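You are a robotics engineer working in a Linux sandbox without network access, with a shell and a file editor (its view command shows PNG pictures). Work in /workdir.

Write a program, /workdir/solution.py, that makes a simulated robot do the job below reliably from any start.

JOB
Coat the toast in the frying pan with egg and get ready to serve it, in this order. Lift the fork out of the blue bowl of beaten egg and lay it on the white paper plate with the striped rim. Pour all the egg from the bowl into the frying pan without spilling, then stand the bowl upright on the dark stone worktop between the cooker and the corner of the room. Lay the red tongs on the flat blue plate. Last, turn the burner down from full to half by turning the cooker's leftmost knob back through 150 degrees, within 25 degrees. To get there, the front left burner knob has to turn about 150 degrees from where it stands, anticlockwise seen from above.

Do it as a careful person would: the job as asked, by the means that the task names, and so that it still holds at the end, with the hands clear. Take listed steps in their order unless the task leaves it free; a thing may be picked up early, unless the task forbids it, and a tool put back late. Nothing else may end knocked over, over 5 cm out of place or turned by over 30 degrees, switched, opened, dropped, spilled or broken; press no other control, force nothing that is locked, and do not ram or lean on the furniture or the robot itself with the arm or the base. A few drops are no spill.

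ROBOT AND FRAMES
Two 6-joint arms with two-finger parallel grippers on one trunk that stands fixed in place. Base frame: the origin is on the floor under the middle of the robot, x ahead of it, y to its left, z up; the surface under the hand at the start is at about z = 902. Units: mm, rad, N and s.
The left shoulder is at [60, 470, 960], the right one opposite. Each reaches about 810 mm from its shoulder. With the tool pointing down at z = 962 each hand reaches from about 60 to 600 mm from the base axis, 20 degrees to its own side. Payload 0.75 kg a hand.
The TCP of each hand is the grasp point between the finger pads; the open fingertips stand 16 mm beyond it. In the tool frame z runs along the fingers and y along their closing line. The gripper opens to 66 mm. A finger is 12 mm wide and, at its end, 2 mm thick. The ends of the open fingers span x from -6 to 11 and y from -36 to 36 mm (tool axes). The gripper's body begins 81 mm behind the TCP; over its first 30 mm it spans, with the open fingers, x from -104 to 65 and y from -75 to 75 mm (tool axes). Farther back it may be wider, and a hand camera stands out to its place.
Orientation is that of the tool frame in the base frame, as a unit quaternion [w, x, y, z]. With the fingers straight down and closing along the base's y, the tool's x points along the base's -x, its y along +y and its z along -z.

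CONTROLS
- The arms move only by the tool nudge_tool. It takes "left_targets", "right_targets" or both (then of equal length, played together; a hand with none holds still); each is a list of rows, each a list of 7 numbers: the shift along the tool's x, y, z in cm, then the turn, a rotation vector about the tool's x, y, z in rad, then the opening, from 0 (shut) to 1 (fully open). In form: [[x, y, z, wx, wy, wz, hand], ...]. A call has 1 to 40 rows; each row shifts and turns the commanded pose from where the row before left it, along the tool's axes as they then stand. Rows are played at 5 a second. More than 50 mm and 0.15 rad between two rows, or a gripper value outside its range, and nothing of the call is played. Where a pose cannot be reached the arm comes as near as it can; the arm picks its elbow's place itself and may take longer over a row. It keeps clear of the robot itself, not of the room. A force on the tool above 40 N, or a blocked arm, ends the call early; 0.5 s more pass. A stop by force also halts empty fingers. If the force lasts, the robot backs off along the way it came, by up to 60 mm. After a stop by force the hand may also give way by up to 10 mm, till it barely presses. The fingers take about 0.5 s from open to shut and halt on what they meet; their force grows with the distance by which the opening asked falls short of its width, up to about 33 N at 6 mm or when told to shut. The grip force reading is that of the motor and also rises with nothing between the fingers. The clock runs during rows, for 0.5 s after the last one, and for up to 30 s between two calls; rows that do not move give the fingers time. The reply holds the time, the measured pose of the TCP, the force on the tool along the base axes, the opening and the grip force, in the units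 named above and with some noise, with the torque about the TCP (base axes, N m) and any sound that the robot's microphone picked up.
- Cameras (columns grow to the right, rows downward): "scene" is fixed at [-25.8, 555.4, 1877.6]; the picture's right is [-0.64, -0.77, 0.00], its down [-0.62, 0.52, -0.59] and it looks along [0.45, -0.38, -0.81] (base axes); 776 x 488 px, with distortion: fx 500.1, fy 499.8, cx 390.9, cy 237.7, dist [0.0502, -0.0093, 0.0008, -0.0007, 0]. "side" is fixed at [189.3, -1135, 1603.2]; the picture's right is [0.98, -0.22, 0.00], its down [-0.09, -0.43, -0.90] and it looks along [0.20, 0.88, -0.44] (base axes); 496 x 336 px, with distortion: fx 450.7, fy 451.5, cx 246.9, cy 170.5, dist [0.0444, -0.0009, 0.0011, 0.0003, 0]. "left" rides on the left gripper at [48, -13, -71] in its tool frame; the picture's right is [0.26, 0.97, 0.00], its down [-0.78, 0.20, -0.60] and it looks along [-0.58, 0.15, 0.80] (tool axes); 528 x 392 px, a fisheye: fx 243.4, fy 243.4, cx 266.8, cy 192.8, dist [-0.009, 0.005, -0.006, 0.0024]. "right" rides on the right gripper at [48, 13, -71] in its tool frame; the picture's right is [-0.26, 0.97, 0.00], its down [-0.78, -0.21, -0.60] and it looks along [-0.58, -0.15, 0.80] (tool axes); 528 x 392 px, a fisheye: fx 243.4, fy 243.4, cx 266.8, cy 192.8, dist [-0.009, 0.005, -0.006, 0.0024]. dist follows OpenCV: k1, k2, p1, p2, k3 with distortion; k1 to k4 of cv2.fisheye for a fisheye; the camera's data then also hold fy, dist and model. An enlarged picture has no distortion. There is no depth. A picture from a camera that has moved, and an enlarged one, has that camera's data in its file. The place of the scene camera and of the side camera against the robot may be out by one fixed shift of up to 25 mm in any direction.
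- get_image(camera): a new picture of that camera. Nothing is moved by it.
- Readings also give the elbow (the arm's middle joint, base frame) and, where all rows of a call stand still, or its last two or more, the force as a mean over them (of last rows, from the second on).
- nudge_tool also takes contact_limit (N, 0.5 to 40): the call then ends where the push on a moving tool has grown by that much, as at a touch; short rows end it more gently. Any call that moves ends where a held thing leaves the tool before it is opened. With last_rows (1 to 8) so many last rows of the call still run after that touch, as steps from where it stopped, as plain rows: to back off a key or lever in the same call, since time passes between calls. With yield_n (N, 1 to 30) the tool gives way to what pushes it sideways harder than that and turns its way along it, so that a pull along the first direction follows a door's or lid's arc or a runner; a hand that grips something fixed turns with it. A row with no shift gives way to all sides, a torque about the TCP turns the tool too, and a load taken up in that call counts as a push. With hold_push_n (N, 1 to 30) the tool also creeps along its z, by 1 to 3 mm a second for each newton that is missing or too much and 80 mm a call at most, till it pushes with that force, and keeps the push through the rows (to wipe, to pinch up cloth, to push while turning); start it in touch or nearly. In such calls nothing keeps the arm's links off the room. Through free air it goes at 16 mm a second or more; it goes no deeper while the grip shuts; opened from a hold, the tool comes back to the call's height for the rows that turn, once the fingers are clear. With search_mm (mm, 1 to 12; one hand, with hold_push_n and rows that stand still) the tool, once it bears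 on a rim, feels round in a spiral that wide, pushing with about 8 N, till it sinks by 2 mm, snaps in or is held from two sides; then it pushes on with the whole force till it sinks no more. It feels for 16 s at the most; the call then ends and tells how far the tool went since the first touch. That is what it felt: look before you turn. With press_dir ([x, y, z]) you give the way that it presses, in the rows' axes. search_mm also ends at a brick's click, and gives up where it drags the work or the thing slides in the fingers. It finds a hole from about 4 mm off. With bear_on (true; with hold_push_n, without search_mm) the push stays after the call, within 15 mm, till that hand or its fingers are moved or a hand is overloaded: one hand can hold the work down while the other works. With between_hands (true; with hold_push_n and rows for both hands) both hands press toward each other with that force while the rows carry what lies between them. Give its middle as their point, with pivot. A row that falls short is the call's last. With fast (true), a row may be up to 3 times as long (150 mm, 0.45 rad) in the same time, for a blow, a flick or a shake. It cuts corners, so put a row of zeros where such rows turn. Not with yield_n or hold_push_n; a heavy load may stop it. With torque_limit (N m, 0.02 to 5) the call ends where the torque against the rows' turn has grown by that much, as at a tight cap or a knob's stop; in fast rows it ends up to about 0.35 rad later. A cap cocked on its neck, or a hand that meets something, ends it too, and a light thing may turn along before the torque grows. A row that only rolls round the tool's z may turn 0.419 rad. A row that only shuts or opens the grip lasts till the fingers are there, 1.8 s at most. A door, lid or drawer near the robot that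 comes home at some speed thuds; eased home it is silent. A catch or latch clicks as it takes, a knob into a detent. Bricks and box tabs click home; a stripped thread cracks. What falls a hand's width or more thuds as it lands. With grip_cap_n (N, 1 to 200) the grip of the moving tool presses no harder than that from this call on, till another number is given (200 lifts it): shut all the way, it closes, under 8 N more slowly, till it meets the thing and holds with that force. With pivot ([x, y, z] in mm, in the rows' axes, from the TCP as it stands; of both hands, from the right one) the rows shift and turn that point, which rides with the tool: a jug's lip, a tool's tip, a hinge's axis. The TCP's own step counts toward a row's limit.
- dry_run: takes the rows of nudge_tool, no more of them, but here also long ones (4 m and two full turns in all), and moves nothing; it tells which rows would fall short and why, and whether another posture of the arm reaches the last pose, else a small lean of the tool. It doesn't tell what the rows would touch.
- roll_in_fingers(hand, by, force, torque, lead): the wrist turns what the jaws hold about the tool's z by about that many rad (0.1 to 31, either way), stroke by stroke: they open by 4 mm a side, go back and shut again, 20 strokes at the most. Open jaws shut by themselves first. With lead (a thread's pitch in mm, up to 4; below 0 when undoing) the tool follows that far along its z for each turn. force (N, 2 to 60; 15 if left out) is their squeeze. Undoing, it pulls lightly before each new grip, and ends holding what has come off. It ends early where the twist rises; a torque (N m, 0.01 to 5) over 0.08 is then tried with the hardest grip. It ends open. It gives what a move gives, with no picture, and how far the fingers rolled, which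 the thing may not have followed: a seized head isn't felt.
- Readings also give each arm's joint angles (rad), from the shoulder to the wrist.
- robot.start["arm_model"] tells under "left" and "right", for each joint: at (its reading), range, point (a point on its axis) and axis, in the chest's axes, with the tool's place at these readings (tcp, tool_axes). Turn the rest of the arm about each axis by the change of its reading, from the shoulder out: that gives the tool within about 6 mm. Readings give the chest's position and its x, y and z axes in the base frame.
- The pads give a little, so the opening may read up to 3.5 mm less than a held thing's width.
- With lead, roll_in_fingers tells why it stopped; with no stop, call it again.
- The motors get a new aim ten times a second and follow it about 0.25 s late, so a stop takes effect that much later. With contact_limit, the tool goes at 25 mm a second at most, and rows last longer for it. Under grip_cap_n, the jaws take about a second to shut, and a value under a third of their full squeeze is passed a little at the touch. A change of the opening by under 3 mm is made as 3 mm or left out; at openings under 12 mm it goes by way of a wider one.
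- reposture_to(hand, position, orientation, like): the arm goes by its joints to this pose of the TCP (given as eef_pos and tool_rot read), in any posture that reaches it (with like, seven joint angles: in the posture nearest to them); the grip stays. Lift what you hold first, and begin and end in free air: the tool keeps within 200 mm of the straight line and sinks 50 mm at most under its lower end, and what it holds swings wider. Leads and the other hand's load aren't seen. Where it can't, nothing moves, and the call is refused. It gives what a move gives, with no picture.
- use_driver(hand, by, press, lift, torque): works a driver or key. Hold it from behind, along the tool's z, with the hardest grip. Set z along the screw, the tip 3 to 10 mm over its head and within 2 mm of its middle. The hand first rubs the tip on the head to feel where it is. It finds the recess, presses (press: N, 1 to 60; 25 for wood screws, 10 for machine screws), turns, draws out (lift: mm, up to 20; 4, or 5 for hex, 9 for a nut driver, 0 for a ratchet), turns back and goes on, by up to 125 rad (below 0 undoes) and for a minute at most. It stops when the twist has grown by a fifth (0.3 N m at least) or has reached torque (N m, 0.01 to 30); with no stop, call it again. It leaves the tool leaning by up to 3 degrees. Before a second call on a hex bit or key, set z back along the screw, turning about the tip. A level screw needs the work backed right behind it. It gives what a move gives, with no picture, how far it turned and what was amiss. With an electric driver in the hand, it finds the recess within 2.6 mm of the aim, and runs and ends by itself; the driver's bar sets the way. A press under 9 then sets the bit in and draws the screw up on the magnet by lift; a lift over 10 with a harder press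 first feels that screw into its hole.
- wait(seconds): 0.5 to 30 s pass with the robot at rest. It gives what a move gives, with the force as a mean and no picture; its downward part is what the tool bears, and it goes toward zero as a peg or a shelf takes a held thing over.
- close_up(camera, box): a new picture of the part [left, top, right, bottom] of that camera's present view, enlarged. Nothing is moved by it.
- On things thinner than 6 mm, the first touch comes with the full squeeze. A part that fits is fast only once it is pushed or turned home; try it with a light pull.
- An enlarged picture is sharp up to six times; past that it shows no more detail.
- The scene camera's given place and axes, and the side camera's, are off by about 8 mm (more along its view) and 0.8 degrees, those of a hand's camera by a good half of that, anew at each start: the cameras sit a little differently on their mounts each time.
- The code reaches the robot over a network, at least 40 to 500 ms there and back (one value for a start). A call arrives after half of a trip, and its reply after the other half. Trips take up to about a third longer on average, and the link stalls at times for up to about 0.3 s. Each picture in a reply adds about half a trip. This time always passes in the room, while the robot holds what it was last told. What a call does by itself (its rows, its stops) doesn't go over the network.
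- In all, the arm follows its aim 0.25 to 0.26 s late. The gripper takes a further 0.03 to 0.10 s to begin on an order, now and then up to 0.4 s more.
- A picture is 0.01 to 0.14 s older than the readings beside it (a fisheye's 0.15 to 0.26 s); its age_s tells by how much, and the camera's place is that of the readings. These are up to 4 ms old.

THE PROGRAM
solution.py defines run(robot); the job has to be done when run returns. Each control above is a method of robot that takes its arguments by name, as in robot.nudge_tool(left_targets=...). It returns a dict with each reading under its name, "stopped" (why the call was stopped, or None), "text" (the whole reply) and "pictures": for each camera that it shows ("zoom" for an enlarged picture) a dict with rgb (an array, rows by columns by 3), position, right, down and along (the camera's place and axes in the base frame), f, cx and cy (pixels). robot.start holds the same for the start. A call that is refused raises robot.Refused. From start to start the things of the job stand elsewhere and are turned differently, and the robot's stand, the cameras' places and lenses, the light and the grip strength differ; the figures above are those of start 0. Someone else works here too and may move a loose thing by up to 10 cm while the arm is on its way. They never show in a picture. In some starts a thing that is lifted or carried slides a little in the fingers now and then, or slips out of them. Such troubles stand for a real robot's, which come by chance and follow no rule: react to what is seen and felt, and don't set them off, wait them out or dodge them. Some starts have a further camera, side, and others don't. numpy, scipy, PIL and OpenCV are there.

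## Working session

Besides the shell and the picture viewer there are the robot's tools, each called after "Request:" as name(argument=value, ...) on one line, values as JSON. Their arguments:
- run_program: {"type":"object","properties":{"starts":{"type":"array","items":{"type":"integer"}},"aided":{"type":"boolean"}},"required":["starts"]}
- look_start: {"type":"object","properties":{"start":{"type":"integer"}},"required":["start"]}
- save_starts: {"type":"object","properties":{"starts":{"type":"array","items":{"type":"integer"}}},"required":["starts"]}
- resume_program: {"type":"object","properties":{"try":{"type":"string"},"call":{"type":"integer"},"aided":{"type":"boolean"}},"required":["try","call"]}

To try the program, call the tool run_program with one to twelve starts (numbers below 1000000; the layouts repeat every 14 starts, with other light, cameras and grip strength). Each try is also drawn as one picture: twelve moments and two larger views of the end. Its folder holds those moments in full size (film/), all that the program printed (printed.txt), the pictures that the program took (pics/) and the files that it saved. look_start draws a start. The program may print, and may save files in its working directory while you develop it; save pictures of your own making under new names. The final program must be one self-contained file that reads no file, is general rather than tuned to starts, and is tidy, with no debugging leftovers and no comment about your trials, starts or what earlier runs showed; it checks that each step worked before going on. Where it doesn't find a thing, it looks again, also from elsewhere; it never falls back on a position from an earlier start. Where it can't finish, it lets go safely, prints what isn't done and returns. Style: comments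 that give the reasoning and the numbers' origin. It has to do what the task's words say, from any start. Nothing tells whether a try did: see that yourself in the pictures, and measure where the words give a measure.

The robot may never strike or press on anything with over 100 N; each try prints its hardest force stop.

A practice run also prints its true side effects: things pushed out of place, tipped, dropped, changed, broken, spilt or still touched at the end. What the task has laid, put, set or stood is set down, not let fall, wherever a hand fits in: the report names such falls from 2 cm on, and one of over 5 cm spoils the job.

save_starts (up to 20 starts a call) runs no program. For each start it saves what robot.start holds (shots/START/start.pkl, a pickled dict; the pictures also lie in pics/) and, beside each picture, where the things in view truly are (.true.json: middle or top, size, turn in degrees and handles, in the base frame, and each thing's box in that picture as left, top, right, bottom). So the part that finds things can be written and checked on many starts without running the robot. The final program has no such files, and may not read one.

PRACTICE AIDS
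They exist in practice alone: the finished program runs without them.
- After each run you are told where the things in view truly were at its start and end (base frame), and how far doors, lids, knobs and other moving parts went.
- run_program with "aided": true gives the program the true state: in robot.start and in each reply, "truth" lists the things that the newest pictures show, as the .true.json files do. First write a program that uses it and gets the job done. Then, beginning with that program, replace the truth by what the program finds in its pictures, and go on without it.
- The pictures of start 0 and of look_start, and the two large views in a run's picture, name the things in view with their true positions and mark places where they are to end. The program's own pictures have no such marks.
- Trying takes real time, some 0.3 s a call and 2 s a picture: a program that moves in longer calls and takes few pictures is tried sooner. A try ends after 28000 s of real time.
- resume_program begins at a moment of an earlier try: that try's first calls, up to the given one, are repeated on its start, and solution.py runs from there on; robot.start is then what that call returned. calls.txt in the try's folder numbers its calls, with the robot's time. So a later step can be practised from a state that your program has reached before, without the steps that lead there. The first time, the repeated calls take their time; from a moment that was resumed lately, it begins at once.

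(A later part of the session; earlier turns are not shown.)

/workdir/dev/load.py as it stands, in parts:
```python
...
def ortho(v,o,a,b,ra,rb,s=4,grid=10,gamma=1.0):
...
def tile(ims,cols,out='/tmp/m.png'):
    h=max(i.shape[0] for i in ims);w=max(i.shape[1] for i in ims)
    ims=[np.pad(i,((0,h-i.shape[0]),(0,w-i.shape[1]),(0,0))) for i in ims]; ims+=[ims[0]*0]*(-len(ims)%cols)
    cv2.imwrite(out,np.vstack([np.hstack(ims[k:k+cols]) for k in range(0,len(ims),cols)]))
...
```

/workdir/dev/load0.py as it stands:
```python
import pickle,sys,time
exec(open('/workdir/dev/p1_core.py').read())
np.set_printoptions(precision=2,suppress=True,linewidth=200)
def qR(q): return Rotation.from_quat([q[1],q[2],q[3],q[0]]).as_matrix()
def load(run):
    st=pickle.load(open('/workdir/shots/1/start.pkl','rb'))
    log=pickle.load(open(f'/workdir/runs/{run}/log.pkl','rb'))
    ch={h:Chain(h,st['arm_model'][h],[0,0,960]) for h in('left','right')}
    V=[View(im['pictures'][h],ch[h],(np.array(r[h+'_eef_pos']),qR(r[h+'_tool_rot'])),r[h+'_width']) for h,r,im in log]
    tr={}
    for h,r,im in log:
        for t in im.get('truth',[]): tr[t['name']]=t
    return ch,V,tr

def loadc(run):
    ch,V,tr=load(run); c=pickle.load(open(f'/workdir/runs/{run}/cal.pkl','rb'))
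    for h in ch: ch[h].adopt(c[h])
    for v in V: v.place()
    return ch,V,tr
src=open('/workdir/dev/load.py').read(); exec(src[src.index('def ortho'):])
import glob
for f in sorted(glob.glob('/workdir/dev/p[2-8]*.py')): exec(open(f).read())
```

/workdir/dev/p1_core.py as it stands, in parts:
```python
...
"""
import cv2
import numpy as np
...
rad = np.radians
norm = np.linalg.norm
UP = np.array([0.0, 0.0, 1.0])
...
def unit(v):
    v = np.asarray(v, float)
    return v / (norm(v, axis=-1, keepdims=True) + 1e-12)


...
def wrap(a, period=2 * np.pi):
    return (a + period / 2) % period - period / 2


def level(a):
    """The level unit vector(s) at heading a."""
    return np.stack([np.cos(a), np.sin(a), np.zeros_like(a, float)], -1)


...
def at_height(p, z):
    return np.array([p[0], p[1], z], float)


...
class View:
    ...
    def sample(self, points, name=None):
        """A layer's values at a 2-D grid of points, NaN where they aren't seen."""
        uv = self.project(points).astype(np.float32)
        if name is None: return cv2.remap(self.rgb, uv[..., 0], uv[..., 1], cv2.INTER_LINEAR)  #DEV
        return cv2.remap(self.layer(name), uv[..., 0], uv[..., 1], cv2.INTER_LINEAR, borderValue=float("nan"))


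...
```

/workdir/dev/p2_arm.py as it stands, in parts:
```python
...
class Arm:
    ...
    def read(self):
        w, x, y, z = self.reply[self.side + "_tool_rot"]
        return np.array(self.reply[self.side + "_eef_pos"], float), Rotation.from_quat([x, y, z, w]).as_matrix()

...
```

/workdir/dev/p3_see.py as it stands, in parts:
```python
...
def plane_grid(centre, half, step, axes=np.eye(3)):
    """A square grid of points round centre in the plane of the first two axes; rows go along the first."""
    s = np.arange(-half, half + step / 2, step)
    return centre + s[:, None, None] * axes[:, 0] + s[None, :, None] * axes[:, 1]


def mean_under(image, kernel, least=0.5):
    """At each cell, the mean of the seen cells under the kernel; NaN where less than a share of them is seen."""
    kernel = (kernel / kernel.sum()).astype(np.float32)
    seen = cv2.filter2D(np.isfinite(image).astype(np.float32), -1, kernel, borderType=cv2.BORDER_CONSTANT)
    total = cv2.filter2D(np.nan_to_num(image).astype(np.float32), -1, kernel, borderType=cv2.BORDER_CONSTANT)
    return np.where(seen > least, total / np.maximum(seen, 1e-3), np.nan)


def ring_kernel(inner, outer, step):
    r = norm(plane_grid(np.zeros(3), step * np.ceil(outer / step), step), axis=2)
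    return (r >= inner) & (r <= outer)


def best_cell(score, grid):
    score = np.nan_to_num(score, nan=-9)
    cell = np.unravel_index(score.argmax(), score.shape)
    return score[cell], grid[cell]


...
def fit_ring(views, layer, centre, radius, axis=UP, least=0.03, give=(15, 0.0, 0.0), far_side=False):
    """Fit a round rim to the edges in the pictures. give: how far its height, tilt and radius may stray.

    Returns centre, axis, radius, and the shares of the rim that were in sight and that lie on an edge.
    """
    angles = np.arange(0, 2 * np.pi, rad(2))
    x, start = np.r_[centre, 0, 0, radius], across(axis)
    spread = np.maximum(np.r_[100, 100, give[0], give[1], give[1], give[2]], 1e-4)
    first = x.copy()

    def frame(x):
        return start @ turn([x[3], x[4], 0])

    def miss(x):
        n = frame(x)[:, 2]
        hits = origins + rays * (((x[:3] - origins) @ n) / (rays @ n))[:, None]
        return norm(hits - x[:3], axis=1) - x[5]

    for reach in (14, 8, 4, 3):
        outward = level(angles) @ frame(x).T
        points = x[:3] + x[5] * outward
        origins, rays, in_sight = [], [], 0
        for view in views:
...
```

View /tmp/m.png

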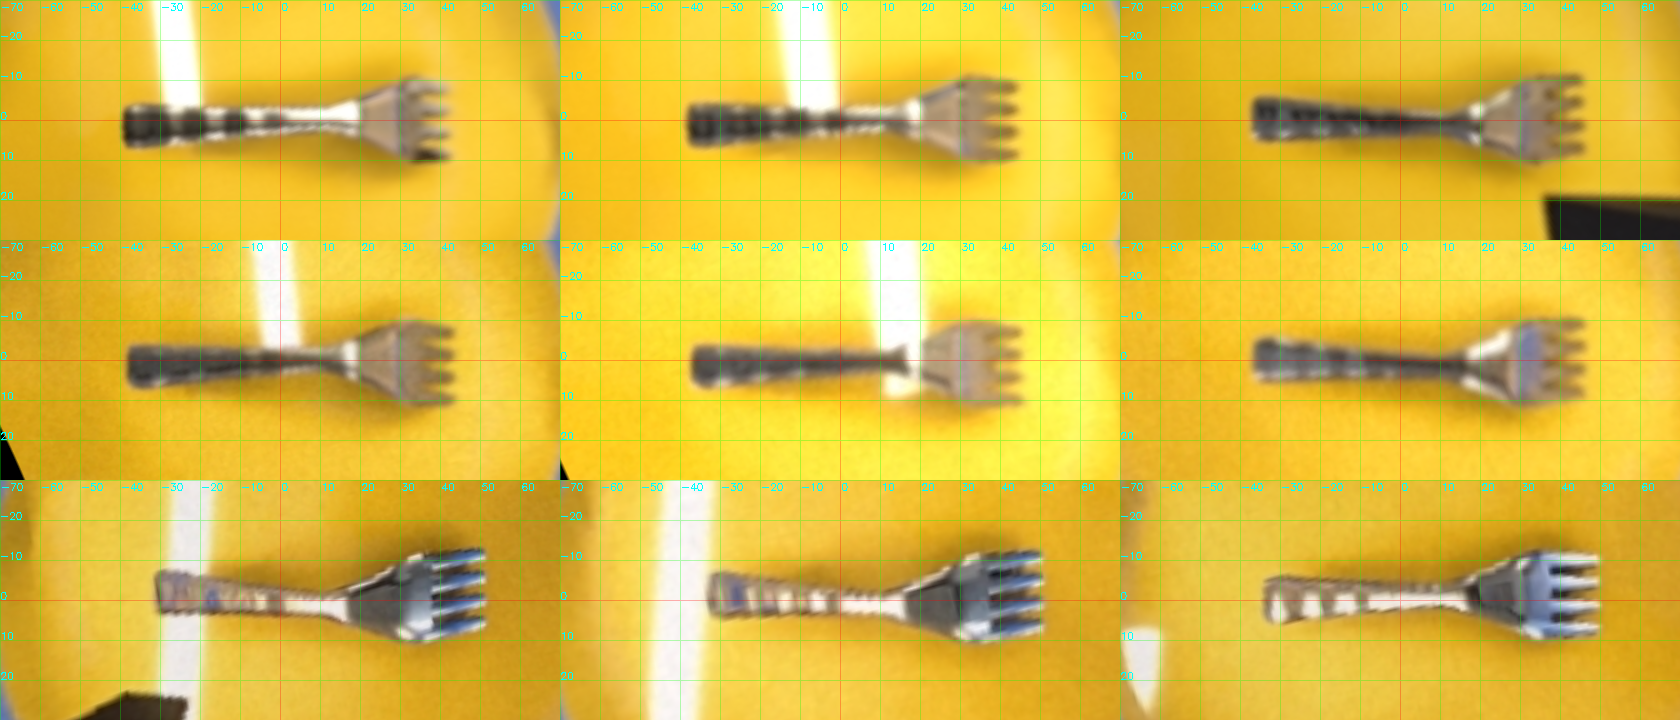

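```bash
cd /workdir; cat >> dev/p3_see.py <<'E'


# Sizes as the hand cameras measure them; heights are above the worktop.
BOWL_R, BOWL_H, EGG_H = 95.0, 57.0, 15.0
PAPER_R, PAPER_H = 84.0, 12.0
PLATE_R, PLATE_H = 100.0, 18.0
PAN_R, PAN_H, TOAST_H = 124.0, 53.0, 18.0
HANDLE_REACH, HANDLE_H = 296.0, 72.0
FORK_H = 22.0
# Half the fork's width along its length, from the end of the handle to the tines.
FORK_SHAPE = ([-68, -60, -36, -10, 10, 15, 30, 68], [4, 7, 5.5, 3.7, 2.7, 3.3, 10.5, 10])


class Thing(SimpleNamespace):
    """What was seen of a thing: its place (at), how well it matched (score) and whatever else its finder tells."""


def search_grid(near, span, size, z, step):
    """A level grid that holds a thing of the given size anywhere within span of near, and where it may lie."""
    grid = plane_grid(at_height(near, z), step * np.ceil((span + size) / step), step)
    return grid, np.where(norm(grid[..., :2] - near[:2], axis=2) <= span, 0.0, np.nan)


def find_bowl(view, top, near, span, full=True):
    """The bowl by its blue rim; at is the rim's middle, ears the heading of the line through its two ears."""
    grid, allowed = search_grid(near, span, 120, top + BOWL_H, 4)
    blue = view.sample(grid, "blue").clip(0, 0.2)
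    score = mean_under(blue, ring_kernel(84, 93, 4), 0.4) - mean_under(blue, ring_kernel(100, 116, 4), 0.3)
    if full:
        score = np.minimum(score, mean_under(view.sample(grid, "yellow"), ring_kernel(0, 60, 4), 0.4))
    score, centre = best_cell(score + allowed, grid)
    if score < 0.05:
        return None
    centre, _, _, in_sight, on_edge = fit_ring([view], "b-r", centre, BOWL_R, far_side=True)
    if in_sight < 0.25 or on_edge < 0.4:  # the ears alone take a quarter of the rim
        return None
    angles = np.arange(0, 2 * np.pi, rad(3))
    outward = level(angles)
    beyond = np.nan_to_num(view.sample(centre - [0, 0, 4] + outward[:, None] * np.arange(101, 112)[:, None], "blue"),
                           nan=0.05).clip(0, 0.1).mean(1)
    beyond[(unit(view.C - centre - BOWL_R * outward) * outward).sum(1) > 0.35] = 0.05
    ears = np.angle(((beyond - 0.05) * np.exp(2j * angles)).sum()) / 2
    return Thing(at=centre, score=in_sight * on_edge / norm(view.C - centre), ears=ears)


def find_paper_plate(view, top, near, span):
    """The paper plate: white in the middle, striped round it, dark beyond. butter is the pat on it, if seen."""
    grid, allowed = search_grid(near, span, 105, top + PAPER_H, 2)
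    white = view.sample(grid, "white")
    stripes = np.abs(white - mean_under(white, np.ones((7, 7))))
    score = np.minimum(mean_under(white, ring_kernel(0, 55, 2)) - mean_under(white, ring_kernel(92, 104, 2), 0.4),
                       6 * mean_under(stripes, ring_kernel(68, 78, 2)))
    score, centre = best_cell(score + allowed, grid)
    if score < 0.25:
        return None
    centre, _, _, in_sight, on_edge = fit_ring([view], "light", centre, PAPER_R, give=(6, 0, 0))
    if in_sight < 0.45 or on_edge < 0.6:
        return None
    grid, allowed = search_grid(centre, 55, 16, centre[2] - 2, 2)
    yellow = view.sample(grid, "yellow")
    tint, butter = best_cell(mean_under(yellow, ring_kernel(0, 11, 2)) + allowed, grid)
    return Thing(at=centre, score=in_sight * on_edge / norm(view.C - centre),
                 butter=butter if tint > np.nanmedian(yellow + allowed) + 0.025 else None)


def find_blue_plate(view, top, near, span):
    grid, allowed = search_grid(near, span, 125, top + PLATE_H, 4)
    blue = view.sample(grid, "blue").clip(0, 0.15)
    score = mean_under(blue, ring_kernel(50, 96, 4)) - mean_under(blue, ring_kernel(104, 122, 4), 0.4)
    score, centre = best_cell(score + allowed, grid)
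    if score < 0.06:
        return None
    centre, _, _, in_sight, on_edge = fit_ring([view], "b-r", centre, PLATE_R)
    if in_sight < 0.4 or on_edge < 0.6:
        return None
    return Thing(at=centre, score=in_sight * on_edge / norm(view.C - centre))


def find_pan(view, top, near, span):
    """The pan: the golden toast on dark ground, then the rim's light edge round it, then the wooden handle."""
    grid, allowed = search_grid(near, span, 110, top + TOAST_H, 4)
    brown = view.sample(grid, "brown")
    golden = np.where(np.isnan(brown), np.nan, brown.clip(0, 0.2) * (view.sample(grid, "light") > 0.3))
    score = mean_under(golden, ring_kernel(0, 50, 4), 0.6) - 2 * mean_under(golden, ring_kernel(78, 104, 4), 0.4)
    score, toast = best_cell(score + allowed, grid)
    if score < 0.08:
        return None
    grid, allowed = search_grid(toast, 50, 135, top + PAN_H, 2)
    light = np.log(view.sample(grid, "light").clip(0, 0.4) + 0.04)
    score = mean_under(light, ring_kernel(119, 123, 2), 0.4) - mean_under(light, ring_kernel(126, 130, 2), 0.4)
    centre = best_cell(score + allowed, grid)[1]
    centre, _, _, in_sight, on_edge = fit_ring([view], "light", centre, PAN_R, least=0.01, give=(4, 0, 0),
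                                               far_side=True)
    if in_sight < 0.25 or on_edge < 0.55:
        return None
    angles, along = np.arange(0, 2 * np.pi, rad(1)), np.arange(165, 290, 5.0)
    points = centre + level(angles)[:, None] * along[:, None]
    points[..., 2] = top + np.interp(along, [PAN_R, HANDLE_REACH], [PAN_H + 4, HANDLE_H + 4])
    wood = np.nan_to_num(view.sample(points, "brown").clip(0, 0.2), nan=0.05).mean(1)
    wood = ndimage.uniform_filter1d(wood, 7, mode="wrap")
    wood -= (np.roll(wood, 12) + np.roll(wood, -12)) / 2
    return Thing(at=centre, score=in_sight * on_edge / norm(view.C - centre), toast=toast,
                 handle=angles[wood.argmax()] if wood.max() > 0.05 else None)


def match_outline(image, grid, allowed, step, length, distance_outside, period=2 * np.pi):
    """The place and heading at which a shape best covers the image's high values and has low ones round it."""
    u, v = plane_grid(np.zeros(3), step * np.ceil(length / step), step)[..., :2].transpose(2, 0, 1)
    image = np.nan_to_num(image, nan=0.2).astype(np.float32)

    def at_heading(a):
        d = distance_outside(u * np.cos(a) + v * np.sin(a), v * np.cos(a) - u * np.sin(a))
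        inside, flank = np.clip(0.5 - d / step, 0, 1), np.clip(3 - np.abs(d - 4), 0, 1)
        kernel = (inside / inside.sum() - flank / flank.sum()).astype(np.float32)
        return (*best_cell(cv2.filter2D(image, -1, kernel, borderType=cv2.BORDER_CONSTANT) + allowed, grid), a)

    rough = max((at_heading(a) for a in np.arange(0, period, rad(4))), key=lambda m: m[0])
    return max((at_heading(rough[2] + a) for a in rad(np.arange(-3, 3.1, 1))), key=lambda m: m[0])


def find_fork(view, top, near, span, in_egg):
    """The fork by its outline against the egg, where both its ends are sunk, or against any even ground."""
    step = 1.0 if span < 80 else 2.0
    grid, allowed = search_grid(near, span, 80, top + FORK_H, step)
    image = view.sample(grid, "yellow" if in_egg else "light")
    ground = cv2.medianBlur((np.nan_to_num(image).clip(0, 1) * 255).astype(np.uint8), 2 * int(22 / step) + 1) / 255
    odd = np.clip(np.abs(image - ground) / (0.2 if in_egg else 0.08 + 0.2 * ground), 0, 1)
    if in_egg:
        odd[view.sample(grid, "blue") > 0.12] = np.nan
    first, last = (-34, 44) if in_egg else (-66, 64)
    score, centre, yaw = match_outline(odd, grid, allowed, step, last + 12, lambda u, v: np.maximum(
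        np.abs(v) - np.interp(u, *FORK_SHAPE), np.where((u < first) | (u > last), 99, -99)))
    return Thing(at=centre, score=score, yaw=yaw) if score > 0.4 else None
E
sed -i 's/^import cv2$/from types import SimpleNamespace\n\nimport cv2/' dev/p1_core.py
cat > /tmp/a.py <<'E'
exec(open('/workdir/dev/load0.py').read())
np.set_printoptions(precision=0,suppress=True)
def f(t,c):
    if t is None: return '-'
    return f"{t.at-c} {t.score*(1 if t.score>0.1 else 1000):.2f} "+' '.join(f"{k}={v if v is None or np.ndim(v) else round(np.degrees(v))}" for k,v in t.__dict__.items() if k not in('at','score'))
for run in sys.argv[1:]:
    ch,V,tr=loadc(run); print(run); t0=time.time()
    t=tr['frying pan']; pc=at_height(t['centre'],967)-87*level(rad(t['yaw']))
    print(tr['plastic bowl']['yaw'],tr['butter pat']['centre'],tr['buttered toast']['centre'],t['yaw'],tr['salad fork']['yaw'])
    for i,v in enumerate(V):
        n=np.array([520,200.,0]) if i<28 else np.array([520,-200.,0])
        b=find_bowl(v,914,n,450)
        print(i,'B',f(b,at_height(tr['plastic bowl']['centre'],971)),'| PP',f(find_paper_plate(v,914,n,450),at_height(tr['paper plate']['centre'],926)),'| PAN',f(find_pan(v,914,n,450),pc),
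          '| BP',f(find_blue_plate(v,914,n,350),at_height(tr['side plate']['centre'],932)),'| F',b and f(find_fork(v,b.at[2]-57,b.at,40,True),at_height(tr['salad fork']['centre'],936)))
    print(time.time()-t0)
E
python3 /tmp/a.py 004_start3 004_start14
```

```text
004_start3
-16.0 [556.0, 513.0, 921.0] [589.0, -8.0, 926.0] 155.0 -6.0
0 B [3. 1. 5.] 1.26 ears=-8 | PP - | PAN - | BP - | F [-2.  2.  5.] 0.70 yaw=356
1 B [4. 1. 4.] 1.80 ears=-26 | PP - | PAN - | BP - | F [1. 1. 4.] 0.63 yaw=356
2 B [3. 2. 5.] 1.48 ears=-26 | PP - | PAN - | BP - | F [ 4. -0.  5.] 0.61 yaw=358
3 B [4. 2. 4.] 1.87 ears=-28 | PP - | PAN - | BP [-33. 595.  33.] 2.10  | F -
4 B [4. 2. 4.] 1.87 ears=-23 | PP - | PAN - | BP [-38. 594.  39.] 2.04  | F -
5 B [4. 2. 3.] 3.16 ears=-35 | PP - | PAN - | BP - | F [1. 2. 3.] 0.73 yaw=356
6 B [4. 2. 4.] 2.77 ears=-37 | PP - | PAN - | BP - | F [0. 2. 4.] 0.69 yaw=355
7 B [5. 2. 3.] 2.98 ears=-16 | PP - | PAN - | BP - | F [ 7. 17.  3.] 0.45 yaw=86
8 B [4. 2. 3.] 2.78 ears=4 | PP - | PAN - | BP - | F [1. 2. 3.] 0.76 yaw=354
9 B [5. 1. 3.] 3.51 ears=-33 | PP - | PAN [7. 7. 4.] 0.92 toast=[600.  -8. 932.] handle=102 | BP - | F [1. 2. 3.] 0.67 yaw=353
10 B [4. 2. 4.] 2.70 ears=-37 | PP - | PAN - | BP - | F [0. 2. 4.] 0.66 yaw=355
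11 B [2. 2. 4.] 2.26 ears=-23 | PP - | PAN - | BP - | F [6. 3. 4.] 0.51 yaw=351
12 B [5. 1. 2.] 1.80 ears=-28 | PP [-1.  2.  2.] 1.75 butter=[551. 505. 926.] | PAN - | BP - | F [-5.  4.  2.] 0.65 yaw=350
13 B - | PP [0. 2. 1.] 2.77 butter=[552. 509. 925.] | PAN - | BP - | F None
14 B - | PP [0. 1. 1.] 3.25 butter=[550. 518. 925.] | PAN - | BP - | F None
15 B - | PP [-1.  2.  1.] 3.51 butter=[549. 519. 925.] | PAN - | BP - | F None
16 B - | PP [1. 2. 3.] 3.49 butter=[553. 511. 927.] | PAN - | BP - | F None
17 B [3. 1. 4.] 1.30 ears=-15 | PP - | PAN - | BP [-30. 601.  32.] 1.49  | F [0. 0. 4.] 0.70 yaw=358
18 B - | PP - | PAN [7. 4. 1.] 2.13 toast=[604.  -8. 932.] handle=97 | BP - | F None
19 B - | PP - | PAN [6. 3. 2.] 1.94 toast=[608.  -8. 932.] handle=None | BP - | F None
20 B - | PP - | PAN - | BP - | F None
21 B - | PP - | PAN [7. 3. 2.] 1.97 toast=[604.  -8. 932.] handle=None | BP - | F None
22 B - | PP [-3. -3.  4.] 0.97 butter=[551. 500. 928.] | PAN [4. 4. 4.] 1.14 toast=[608.  -8. 932.] handle=156 | BP - | F None
23 B - | PP - | PAN - | BP - | F None
24 B - | PP - | PAN - | BP - | F None
25 B - | PP - | PAN - | BP - | F None
26 B [4. 1. 4.] 1.33 ears=0 | PP - | PAN - | BP - | F [-3.  0.  4.] 0.65 yaw=358
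27 B [4. 1. 4.] 1.19 ears=-7 | PP - | PAN - | BP - | F [-2.  2.  4.] 0.69 yaw=356
28 B - | PP - | PAN - | BP [-6.  2.  9.] 1.89  | F None
29 B - | PP - | PAN - | BP [-5.  1. 10.] 1.96  | F None
30 B - | PP - | PAN - | BP [-5.  4.  9.] 1.71  | F None
31 B - | PP - | PAN - | BP [-5.  2.  9.] 1.40  | F None
32 B - | PP - | PAN - | BP - | F None
33 B - | PP - | PAN - | BP [-9.  0. 10.] 1.88  | F None
34 B - | PP - | PAN - | BP - | F None
35 B - | PP - | PAN - | BP [-2.  1.  7.] 3.24  | F None
36 B - | PP - | PAN - | BP - | F None
37 B - | PP - | PAN - | BP [-7.  3.  9.] 1.98  | F None
17.589452266693115
004_start14
175.0 [487.0, 521.0, 921.0] [605.0, 47.0, 926.0] -179.0 -175.0
0 B [ 3. -1.  1.] 1.20 ears=-19 | PP - | PAN - | BP - | F [-4.  7.  1.] 0.44 yaw=92
1 B [ 3. -0.  0.] 1.93 ears=-6 | PP [ 1.  1. -1.] 1.21 butter=[485. 513. 923.] | PAN - | BP - | F [ 1. -1.  0.] 0.56 yaw=184
2 B [ 3. -0.  0.] 1.31 ears=9 | PP [ 0. -0. -0.] 1.09 butter=[484. 510. 924.] | PAN - | BP - | F -
3 B [ 4.  0. -0.] 2.67 ears=-16 | PP [ 1.  1. -1.] 1.62 butter=[485. 515. 923.] | PAN - | BP - | F [ 2.  0. -0.] 0.74 yaw=187
4 B [4. 0. 0.] 3.10 ears=-24 | PP [ 0.  1. -1.] 1.56 butter=[486. 513. 923.] | PAN - | BP - | F [-4.  3.  0.] 0.44 yaw=190
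5 B [3. 0. 0.] 2.74 ears=16 | PP [0. 0. 0.] 1.46 butter=[486. 508. 924.] | PAN - | BP - | F [ 1. -1.  0.] 0.62 yaw=185
6 B [ 4.  0. -0.] 2.65 ears=9 | PP [ 1.  1. -1.] 1.69 butter=[489. 513. 923.] | PAN - | BP - | F [ 2. -1. -0.] 0.73 yaw=184
7 B [ 3.  0. -1.] 2.43 ears=-17 | PP - | PAN - | BP - | F [ 3.  0. -1.] 0.79 yaw=184
8 B [ 4. -0. -1.] 2.81 ears=-12 | PP - | PAN - | BP - | F [ 3. -0. -1.] 0.79 yaw=185
9 B [ 4. -1. -0.] 1.71 ears=-13 | PP - | PAN [5. 3. 0.] 1.07 toast=[616.  48. 932.] handle=111 | BP - | F [ 3. -1. -0.] 0.81 yaw=186
10 B [ 4.  0. -0.] 2.67 ears=10 | PP [ 1.  1. -1.] 1.76 butter=[489. 511. 923.] | PAN - | BP - | F [ 2. -1. -0.] 0.74 yaw=184
11 B [ 3. -1. -0.] 2.72 ears=-21 | PP - | PAN - | BP - | F [13. 37. -0.] 0.51 yaw=86
12 B [ 4. -1. -0.] 3.69 ears=-13 | PP - | PAN - | BP - | F [10.  1. -0.] 0.41 yaw=195
13 B - | PP [ 1.  1. -2.] 2.86 butter=[483. 521. 922.] | PAN - | BP - | F None
14 B - | PP [ 0.  0. -2.] 2.89 butter=[484. 522. 922.] | PAN - | BP - | F None
15 B - | PP [-1.  1. -1.] 3.03 butter=[485. 523. 923.] | PAN - | BP - | F None
16 B - | PP [ 1.  1. -1.] 3.05 butter=[481. 523. 923.] | PAN - | BP - | F None
17 B [ 2. -1.  2.] 0.81 ears=8 | PP - | PAN - | BP - | F [-27.  12.   2.] 0.45 yaw=193
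18 B - | PP - | PAN [ 4.  1. -2.] 2.52 toast=[612.  48. 932.] handle=None | BP - | F None
19 B - | PP - | PAN [ 5. -0. -2.] 1.51 toast=[592.  44. 932.] handle=None | BP - | F None
20 B - | PP - | PAN - | BP - | F None
21 B - | PP - | PAN [ 4.  0. -2.] 1.54 toast=[588.  40. 932.] handle=None | BP - | F None
22 B [ 3. -1.  1.] 1.29 ears=7 | PP [-1. -1.  1.] 0.77 butter=[481. 507. 925.] | PAN [ 5.  1. -1.] 0.75 toast=[620.  48. 932.] handle=183 | BP - | F -
23 B - | PP - | PAN - | BP - | F None
24 B - | PP - | PAN - | BP - | F None
25 B - | PP - | PAN - | BP - | F None
26 B [ 4. -0.  0.] 0.83 ears=1 | PP - | PAN - | BP - | F [ 7. -1.  0.] 0.61 yaw=182
27 B [ 3. -1.  1.] 1.21 ears=-21 | PP - | PAN - | BP - | F [-2.  8.  1.] 0.48 yaw=92
28 B - | PP - | PAN - | BP [-1. -0. -5.] 1.19  | F None
29 B - | PP - | PAN - | BP [-1. -0. -3.] 1.84  | F None
30 B - | PP - | PAN - | BP - | F None
31 B - | PP - | PAN - | BP - | F None
32 B - | PP - | PAN - | BP - | F None
33 B - | PP - | PAN - | BP [-0. -0. -3.] 2.05  | F None
34 B - | PP - | PAN - | BP - | F None
35 B - | PP - | PAN - | BP [ 0.  0. -4.] 3.86  | F None
36 B - | PP - | PAN - | BP [ 0. -0. -4.] 3.42  | F None
37 B - | PP - | PAN - | BP [-2. -0. -3.] 1.26  | F None
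17.69658327102661
```

```bash
cd /workdir; python3 - <<'E'
s=open('dev/p3_see.py').read()
a=s.index('    angles = np.arange(0, 2 * np.pi, rad(3))\n    outward = level(angles)\n    beyond'); b=s.index('def find_paper_plate')
s=s[:a]+'''    angles = np.arange(0, 2 * np.pi, rad(2))
    outward = level(angles)
    beyond = view.sample(centre - [0, 0, 4] + outward[:, None] * np.arange(102, 109)[:, None], "blue")
    vote = np.nan_to_num(beyond.clip(0.02, 0.1).mean(1) - 0.06)
    vote[(unit(view.C - centre - BOWL_R * outward) * outward).sum(1) > 0.3] = 0  # the wall shows there
    on_ear = np.clip(1 + (EAR_SPREAD - np.abs(wrap(angles[:90, None] - angles, np.pi))) / rad(5), 0, 2) - 1
    return Thing(at=centre, score=in_sight * on_edge / norm(view.C - centre), ears=angles[(on_ear @ vote).argmax()])


'''+s[b:]
s=s.replace('''BOWL_R, BOWL_H, EGG_H = 95.0, 57.0, 15.0
''','''BOWL_R, BOWL_H, EAR_R, EAR_SPREAD = 95.0, 57.0, 120.0, rad(22)
''')
s=s.replace('''    wood = np.nan_to_num(view.sample(points, "brown").clip(0, 0.2), nan=0.05).mean(1)
    wood = ndimage.uniform_filter1d(wood, 7, mode="wrap")
    wood -= (np.roll(wood, 12) + np.roll(wood, -12)) / 2
''','''    wood = (view.sample(points, "brown") > 0.1) & (view.sample(points, "yellow") < 0.22)
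    wood = ndimage.gaussian_filter1d(wood.mean(1), 2, mode="wrap")
    wood -= np.maximum(np.roll(wood, 11), np.roll(wood, -11))
''')
s=s.replace("if wood.max() > 0.05 else","if wood.max() > 0.6 else")
s=s.replace('''        odd[view.sample(grid, "blue") > 0.12] = np.nan
''','''        odd[view.sample(grid, "white") > 0.72] *= 0.35  # glare lies on the egg as well as on the steel
        odd[view.sample(grid, "blue") > 0.12] = np.nan
''')
s=s.replace('''    if in_sight < 0.4 or on_edge < 0.6:
        return None
    return Thing(at=centre, score=in_sight * on_edge / norm(view.C - centre))''','''    if in_sight < 0.4 or on_edge < 0.6 or abs(centre[2] - top - PLATE_H) > 20:  # the bowl's rim is 40 mm higher
        return None
    return Thing(at=centre, score=in_sight * on_edge / norm(view.C - centre))''')
open('dev/p3_see.py','w').write(s)
E
python3 /tmp/a.py 004_start3 004_start14 004_start1 | sed -e 's/| PP.*| PAN/| PAN/' -e 's/toast=[^]]*]//' -e 's/| BP -//' -e 's/| PAN - //' | grep -v "B - *| F None" | grep -v "B - | BP"
```

```text
004_start3
-16.0 [556.0, 513.0, 921.0] [589.0, -8.0, 926.0] 155.0 -6.0
0 B [3. 1. 5.] 1.26 ears=168  | F [-2.  2.  5.] 0.66 yaw=356
1 B [4. 1. 4.] 1.80 ears=166  | F [-1.  1.  4.] 0.65 yaw=356
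2 B [3. 2. 5.] 1.48 ears=162  | F [ 1. -0.  5.] 0.56 yaw=358
3 B [4. 2. 4.] 1.87 ears=162  | F -
4 B [4. 2. 4.] 1.87 ears=162  | F -
5 B [4. 2. 3.] 3.16 ears=166  | F [2. 1. 3.] 0.72 yaw=356
6 B [4. 2. 4.] 2.77 ears=164  | F [0. 2. 4.] 0.72 yaw=355
7 B [5. 2. 3.] 2.98 ears=160  | F -
8 B [4. 2. 3.] 2.78 ears=166  | F [1. 2. 3.] 0.75 yaw=354
9 B [5. 1. 3.] 3.51 ears=160 | PAN [7. 7. 4.] 0.92  handle=None  | F [1. 2. 3.] 0.66 yaw=353
10 B [4. 2. 4.] 2.70 ears=166  | F [0. 2. 4.] 0.69 yaw=355
11 B [2. 2. 4.] 2.26 ears=162  | F [4. 4. 4.] 0.49 yaw=351
12 B [5. 1. 2.] 1.80 ears=162  | F [-6.  4.  2.] 0.59 yaw=351
17 B [3. 1. 4.] 1.30 ears=166  | F [ 1. -1.  4.] 0.55 yaw=357
18 B - | PAN [7. 4. 1.] 2.13  handle=None  | F None
19 B - | PAN [6. 3. 2.] 1.94  handle=None  | F None
21 B - | PAN [7. 3. 2.] 1.97  handle=None  | F None
22 B - | PAN [4. 4. 4.] 1.14  handle=None  | F None
26 B [4. 1. 4.] 1.33 ears=166  | F [-1.  0.  4.] 0.44 yaw=358
27 B [4. 1. 4.] 1.19 ears=168  | F [-2.  2.  4.] 0.62 yaw=356
15.41150975227356
004_start14
175.0 [487.0, 521.0, 921.0] [605.0, 47.0, 926.0] -179.0 -175.0
0 B [ 3. -1.  1.] 1.20 ears=176  | F [-3. -2.  1.] 0.50 yaw=186
1 B [ 3. -0.  0.] 1.93 ears=176  | F [ 1. -1.  0.] 0.63 yaw=184
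2 B [ 3. -0.  0.] 1.31 ears=178  | F [ -1. -10.   0.] 0.42 yaw=172
3 B [ 4.  0. -0.] 2.67 ears=176  | F [ 2.  0. -0.] 0.73 yaw=187
4 B [4. 0. 0.] 3.10 ears=176  | F [-4.  4.  0.] 0.44 yaw=191
5 B [3. 0. 0.] 2.74 ears=178  | F [ 1. -1.  0.] 0.63 yaw=184
6 B [ 4.  0. -0.] 2.65 ears=178  | F [ 2. -1. -0.] 0.67 yaw=185
7 B [ 3.  0. -1.] 2.43 ears=174  | F [ 2. -1. -1.] 0.69 yaw=184
8 B [ 4. -0. -1.] 2.81 ears=0  | F [ 3. -0. -1.] 0.74 yaw=185
9 B [ 4. -1. -0.] 1.71 ears=172 | PAN [5. 3. 0.] 1.07  handle=None  | F [ 3. -1. -0.] 0.70 yaw=186
10 B [ 4.  0. -0.] 2.67 ears=178  | F [ 2. -1. -0.] 0.67 yaw=184
11 B [ 3. -1. -0.] 2.72 ears=170  | F [13. 33. -0.] 0.53 yaw=86
12 B [ 4. -1. -0.] 3.69 ears=172  | F -
17 B [ 2. -1.  2.] 0.81 ears=178  | F [-27.  12.   2.] 0.46 yaw=193
18 B - | PAN [ 4.  1. -2.] 2.52  handle=None  | F None
19 B - | PAN [ 5. -0. -2.] 1.51  handle=None  | F None
21 B - | PAN [ 4.  0. -2.] 1.54  handle=None  | F None
22 B [ 3. -1.  1.] 1.29 ears=176 | PAN [ 5.  1. -1.] 0.75  handle=182  | F -
26 B [ 4. -0.  0.] 0.83 ears=176  | F [ 7. -1.  0.] 0.54 yaw=182
27 B [ 3. -1.  1.] 1.21 ears=176  | F [-2. -2.  1.] 0.50 yaw=186
14.419729709625244
004_start1
-16.0 [588.0, 573.0, 921.0] [539.0, -8.0, 926.0] 155.0 -6.0
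0 B [-0. -5.  2.] 1.32 ears=164  | F [-5. -5.  2.] 0.54 yaw=355
1 B [ 0. -4.  1.] 2.16 ears=162  | F [-3. -5.  1.] 0.55 yaw=355
2 B [ 0. -4.  1.] 1.68 ears=164  | F [28. 11.  1.] 0.49 yaw=10
3 B [ 0. -4.  0.] 2.68 ears=166  | F [-5. -4.  0.] 0.42 yaw=350
4 B [-0. -4. -0.] 3.34 ears=166  | F -
5 B [ 1. -4.  0.] 2.88 ears=164  | F [-3. -4.  0.] 0.64 yaw=356
6 B [ 2. -4.  1.] 2.39 ears=164  | F [-2. -5.  1.] 0.61 yaw=354
7 B [ 1. -3.  0.] 2.54 ears=164  | F [-2. -4.  0.] 0.56 yaw=356
8 B [ 1. -5.  1.] 2.71 ears=166  | F [-2. -5.  1.] 0.68 yaw=354
9 B [ 1. -5.  0.] 2.29 ears=162  | F [-1. -4.  0.] 0.73 yaw=353
10 B [ 1. -4.  0.] 2.58 ears=164  | F [-4. -5.  0.] 0.59 yaw=354
11 B [-1. -4.  1.] 2.59 ears=120  | F -
12 B [ 1. -4. -0.] 2.97 ears=158  | F -
17 B [-0. -5.  1.] 0.86 ears=164  | F [-1. -6.  1.] 0.53 yaw=356
18 B - | PAN [-1. -2. -1.] 2.70  handle=None  | F None
19 B - | PAN [-2. -3.  0.] 1.58  handle=None  | F None
20 B - | PAN [-1.  2.  7.] 1.11  handle=None  | F None
21 B - | PAN [-2. -3.  0.] 1.58  handle=None  | F None
22 B [ 1. -4.  2.] 1.11 ears=170 | PAN [-2. -2.  1.] 1.27  handle=None  | F [-6. -7.  2.] 0.55 yaw=1
26 B [-2. -5.  2.] 0.87 ears=164 | PAN [ 54. 302. -70.] 0.59  handle=None  | F [ 1. -6.  2.] 0.47 yaw=177
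27 B [ 0. -5.  2.] 1.40 ears=164  | F [-5. -5.  2.] 0.57 yaw=355
14.412883996963501
```

```bash
cd /workdir; cat > /tmp/b.py <<'E'
exec(open('/workdir/dev/load0.py').read())
np.set_printoptions(precision=2,suppress=True)
ims=[]
for run in ['004_start3','004_start1','004_start14']:
    ch,V,tr=loadc(run); t=tr['frying pan']; pc=at_height(t['centre'],967)-87*level(rad(t['yaw'])); a=level(rad(t['yaw'])); b=np.cross(UP,a)
    for i in (22,23,17):
        v=V[i]
        P=np.array([[pc+a*r+UP*np.interp(r,[124,296],[4,23]) for r in (180,220,250)]+[at_height(tr['buttered toast']['centre'],932),at_height(tr['plastic bowl']['centre'],930)+[0,40,0]]])
        print(run,i,*[f"{n}{v.sample(P,n)[0]}" for n in('brown','yellow','red','light')])
    for i in (22,23):
        ims.append(ortho(V[i],pc+[0,0,4-124*0.11],unit(a+[0,0,0.11]),b,(-140,320),(-140,140),1.5,20))
    v=V[20]; ims.append(ortho(v,pc,a,UP,(-140,320),(-100,100),1.5,20)[::-1].copy())
tile(ims,3)
E
python3 /tmp/b.py
```

```text
004_start3 22 brown[0.23 0.18  nan 0.29 0.35] yellow[0.13 0.1   nan 0.16 0.3 ] red[0.14 0.1   nan 0.17 0.1 ] light[0.44 0.57  nan 0.52 0.65]
004_start3 23 brown[0.22 0.18 0.18 0.3   nan] yellow[0.13 0.11 0.11 0.17  nan] red[0.12 0.1  0.09 0.18  nan] light[0.42 0.47 0.46 0.46  nan]
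004_start3 17 brown[ nan 0.19 0.21  nan 0.34] yellow[ nan 0.11 0.13  nan 0.29] red[ nan 0.11 0.11  nan 0.09] light[ nan 0.53 0.5   nan 0.67]
004_start1 22 brown[0.23  nan  nan 0.27 0.27] yellow[0.13  nan  nan 0.17 0.22] red[0.13  nan  nan 0.14 0.08] light[0.49  nan  nan 0.55 0.69]
004_start1 23 brown[0.24 0.21 0.18 0.29  nan] yellow[0.13 0.13 0.11 0.18  nan] red[0.15 0.11 0.09 0.15  nan] light[0.47 0.52 0.59 0.56  nan]
004_start1 17 brown[0.22 0.2   nan  nan 0.33] yellow[0.14 0.11  nan  nan 0.27] red[0.11 0.12  nan  nan 0.09] light[0.53 0.51  nan  nan 0.67]
004_start14 22 brown[0.24 0.2   nan 0.29 0.26] yellow[0.14 0.11  nan 0.18 0.21] red[0.13 0.11  nan 0.16 0.08] light[0.49 0.53  nan 0.54 0.68]
004_start14 23 brown[0.24 0.22 0.18 0.29  nan] yellow[0.13 0.14 0.1  0.17  nan] red[0.15 0.12 0.1  0.16  nan] light[0.45 0.49 0.49 0.54  nan]
004_start14 17 brown[0.23 0.22 0.22  nan  nan] yellow[0.13 0.13 0.13  nan  nan] red[0.13 0.13 0.12  nan  nan] light[0.49 0.43 0.43  nan  nan]
```

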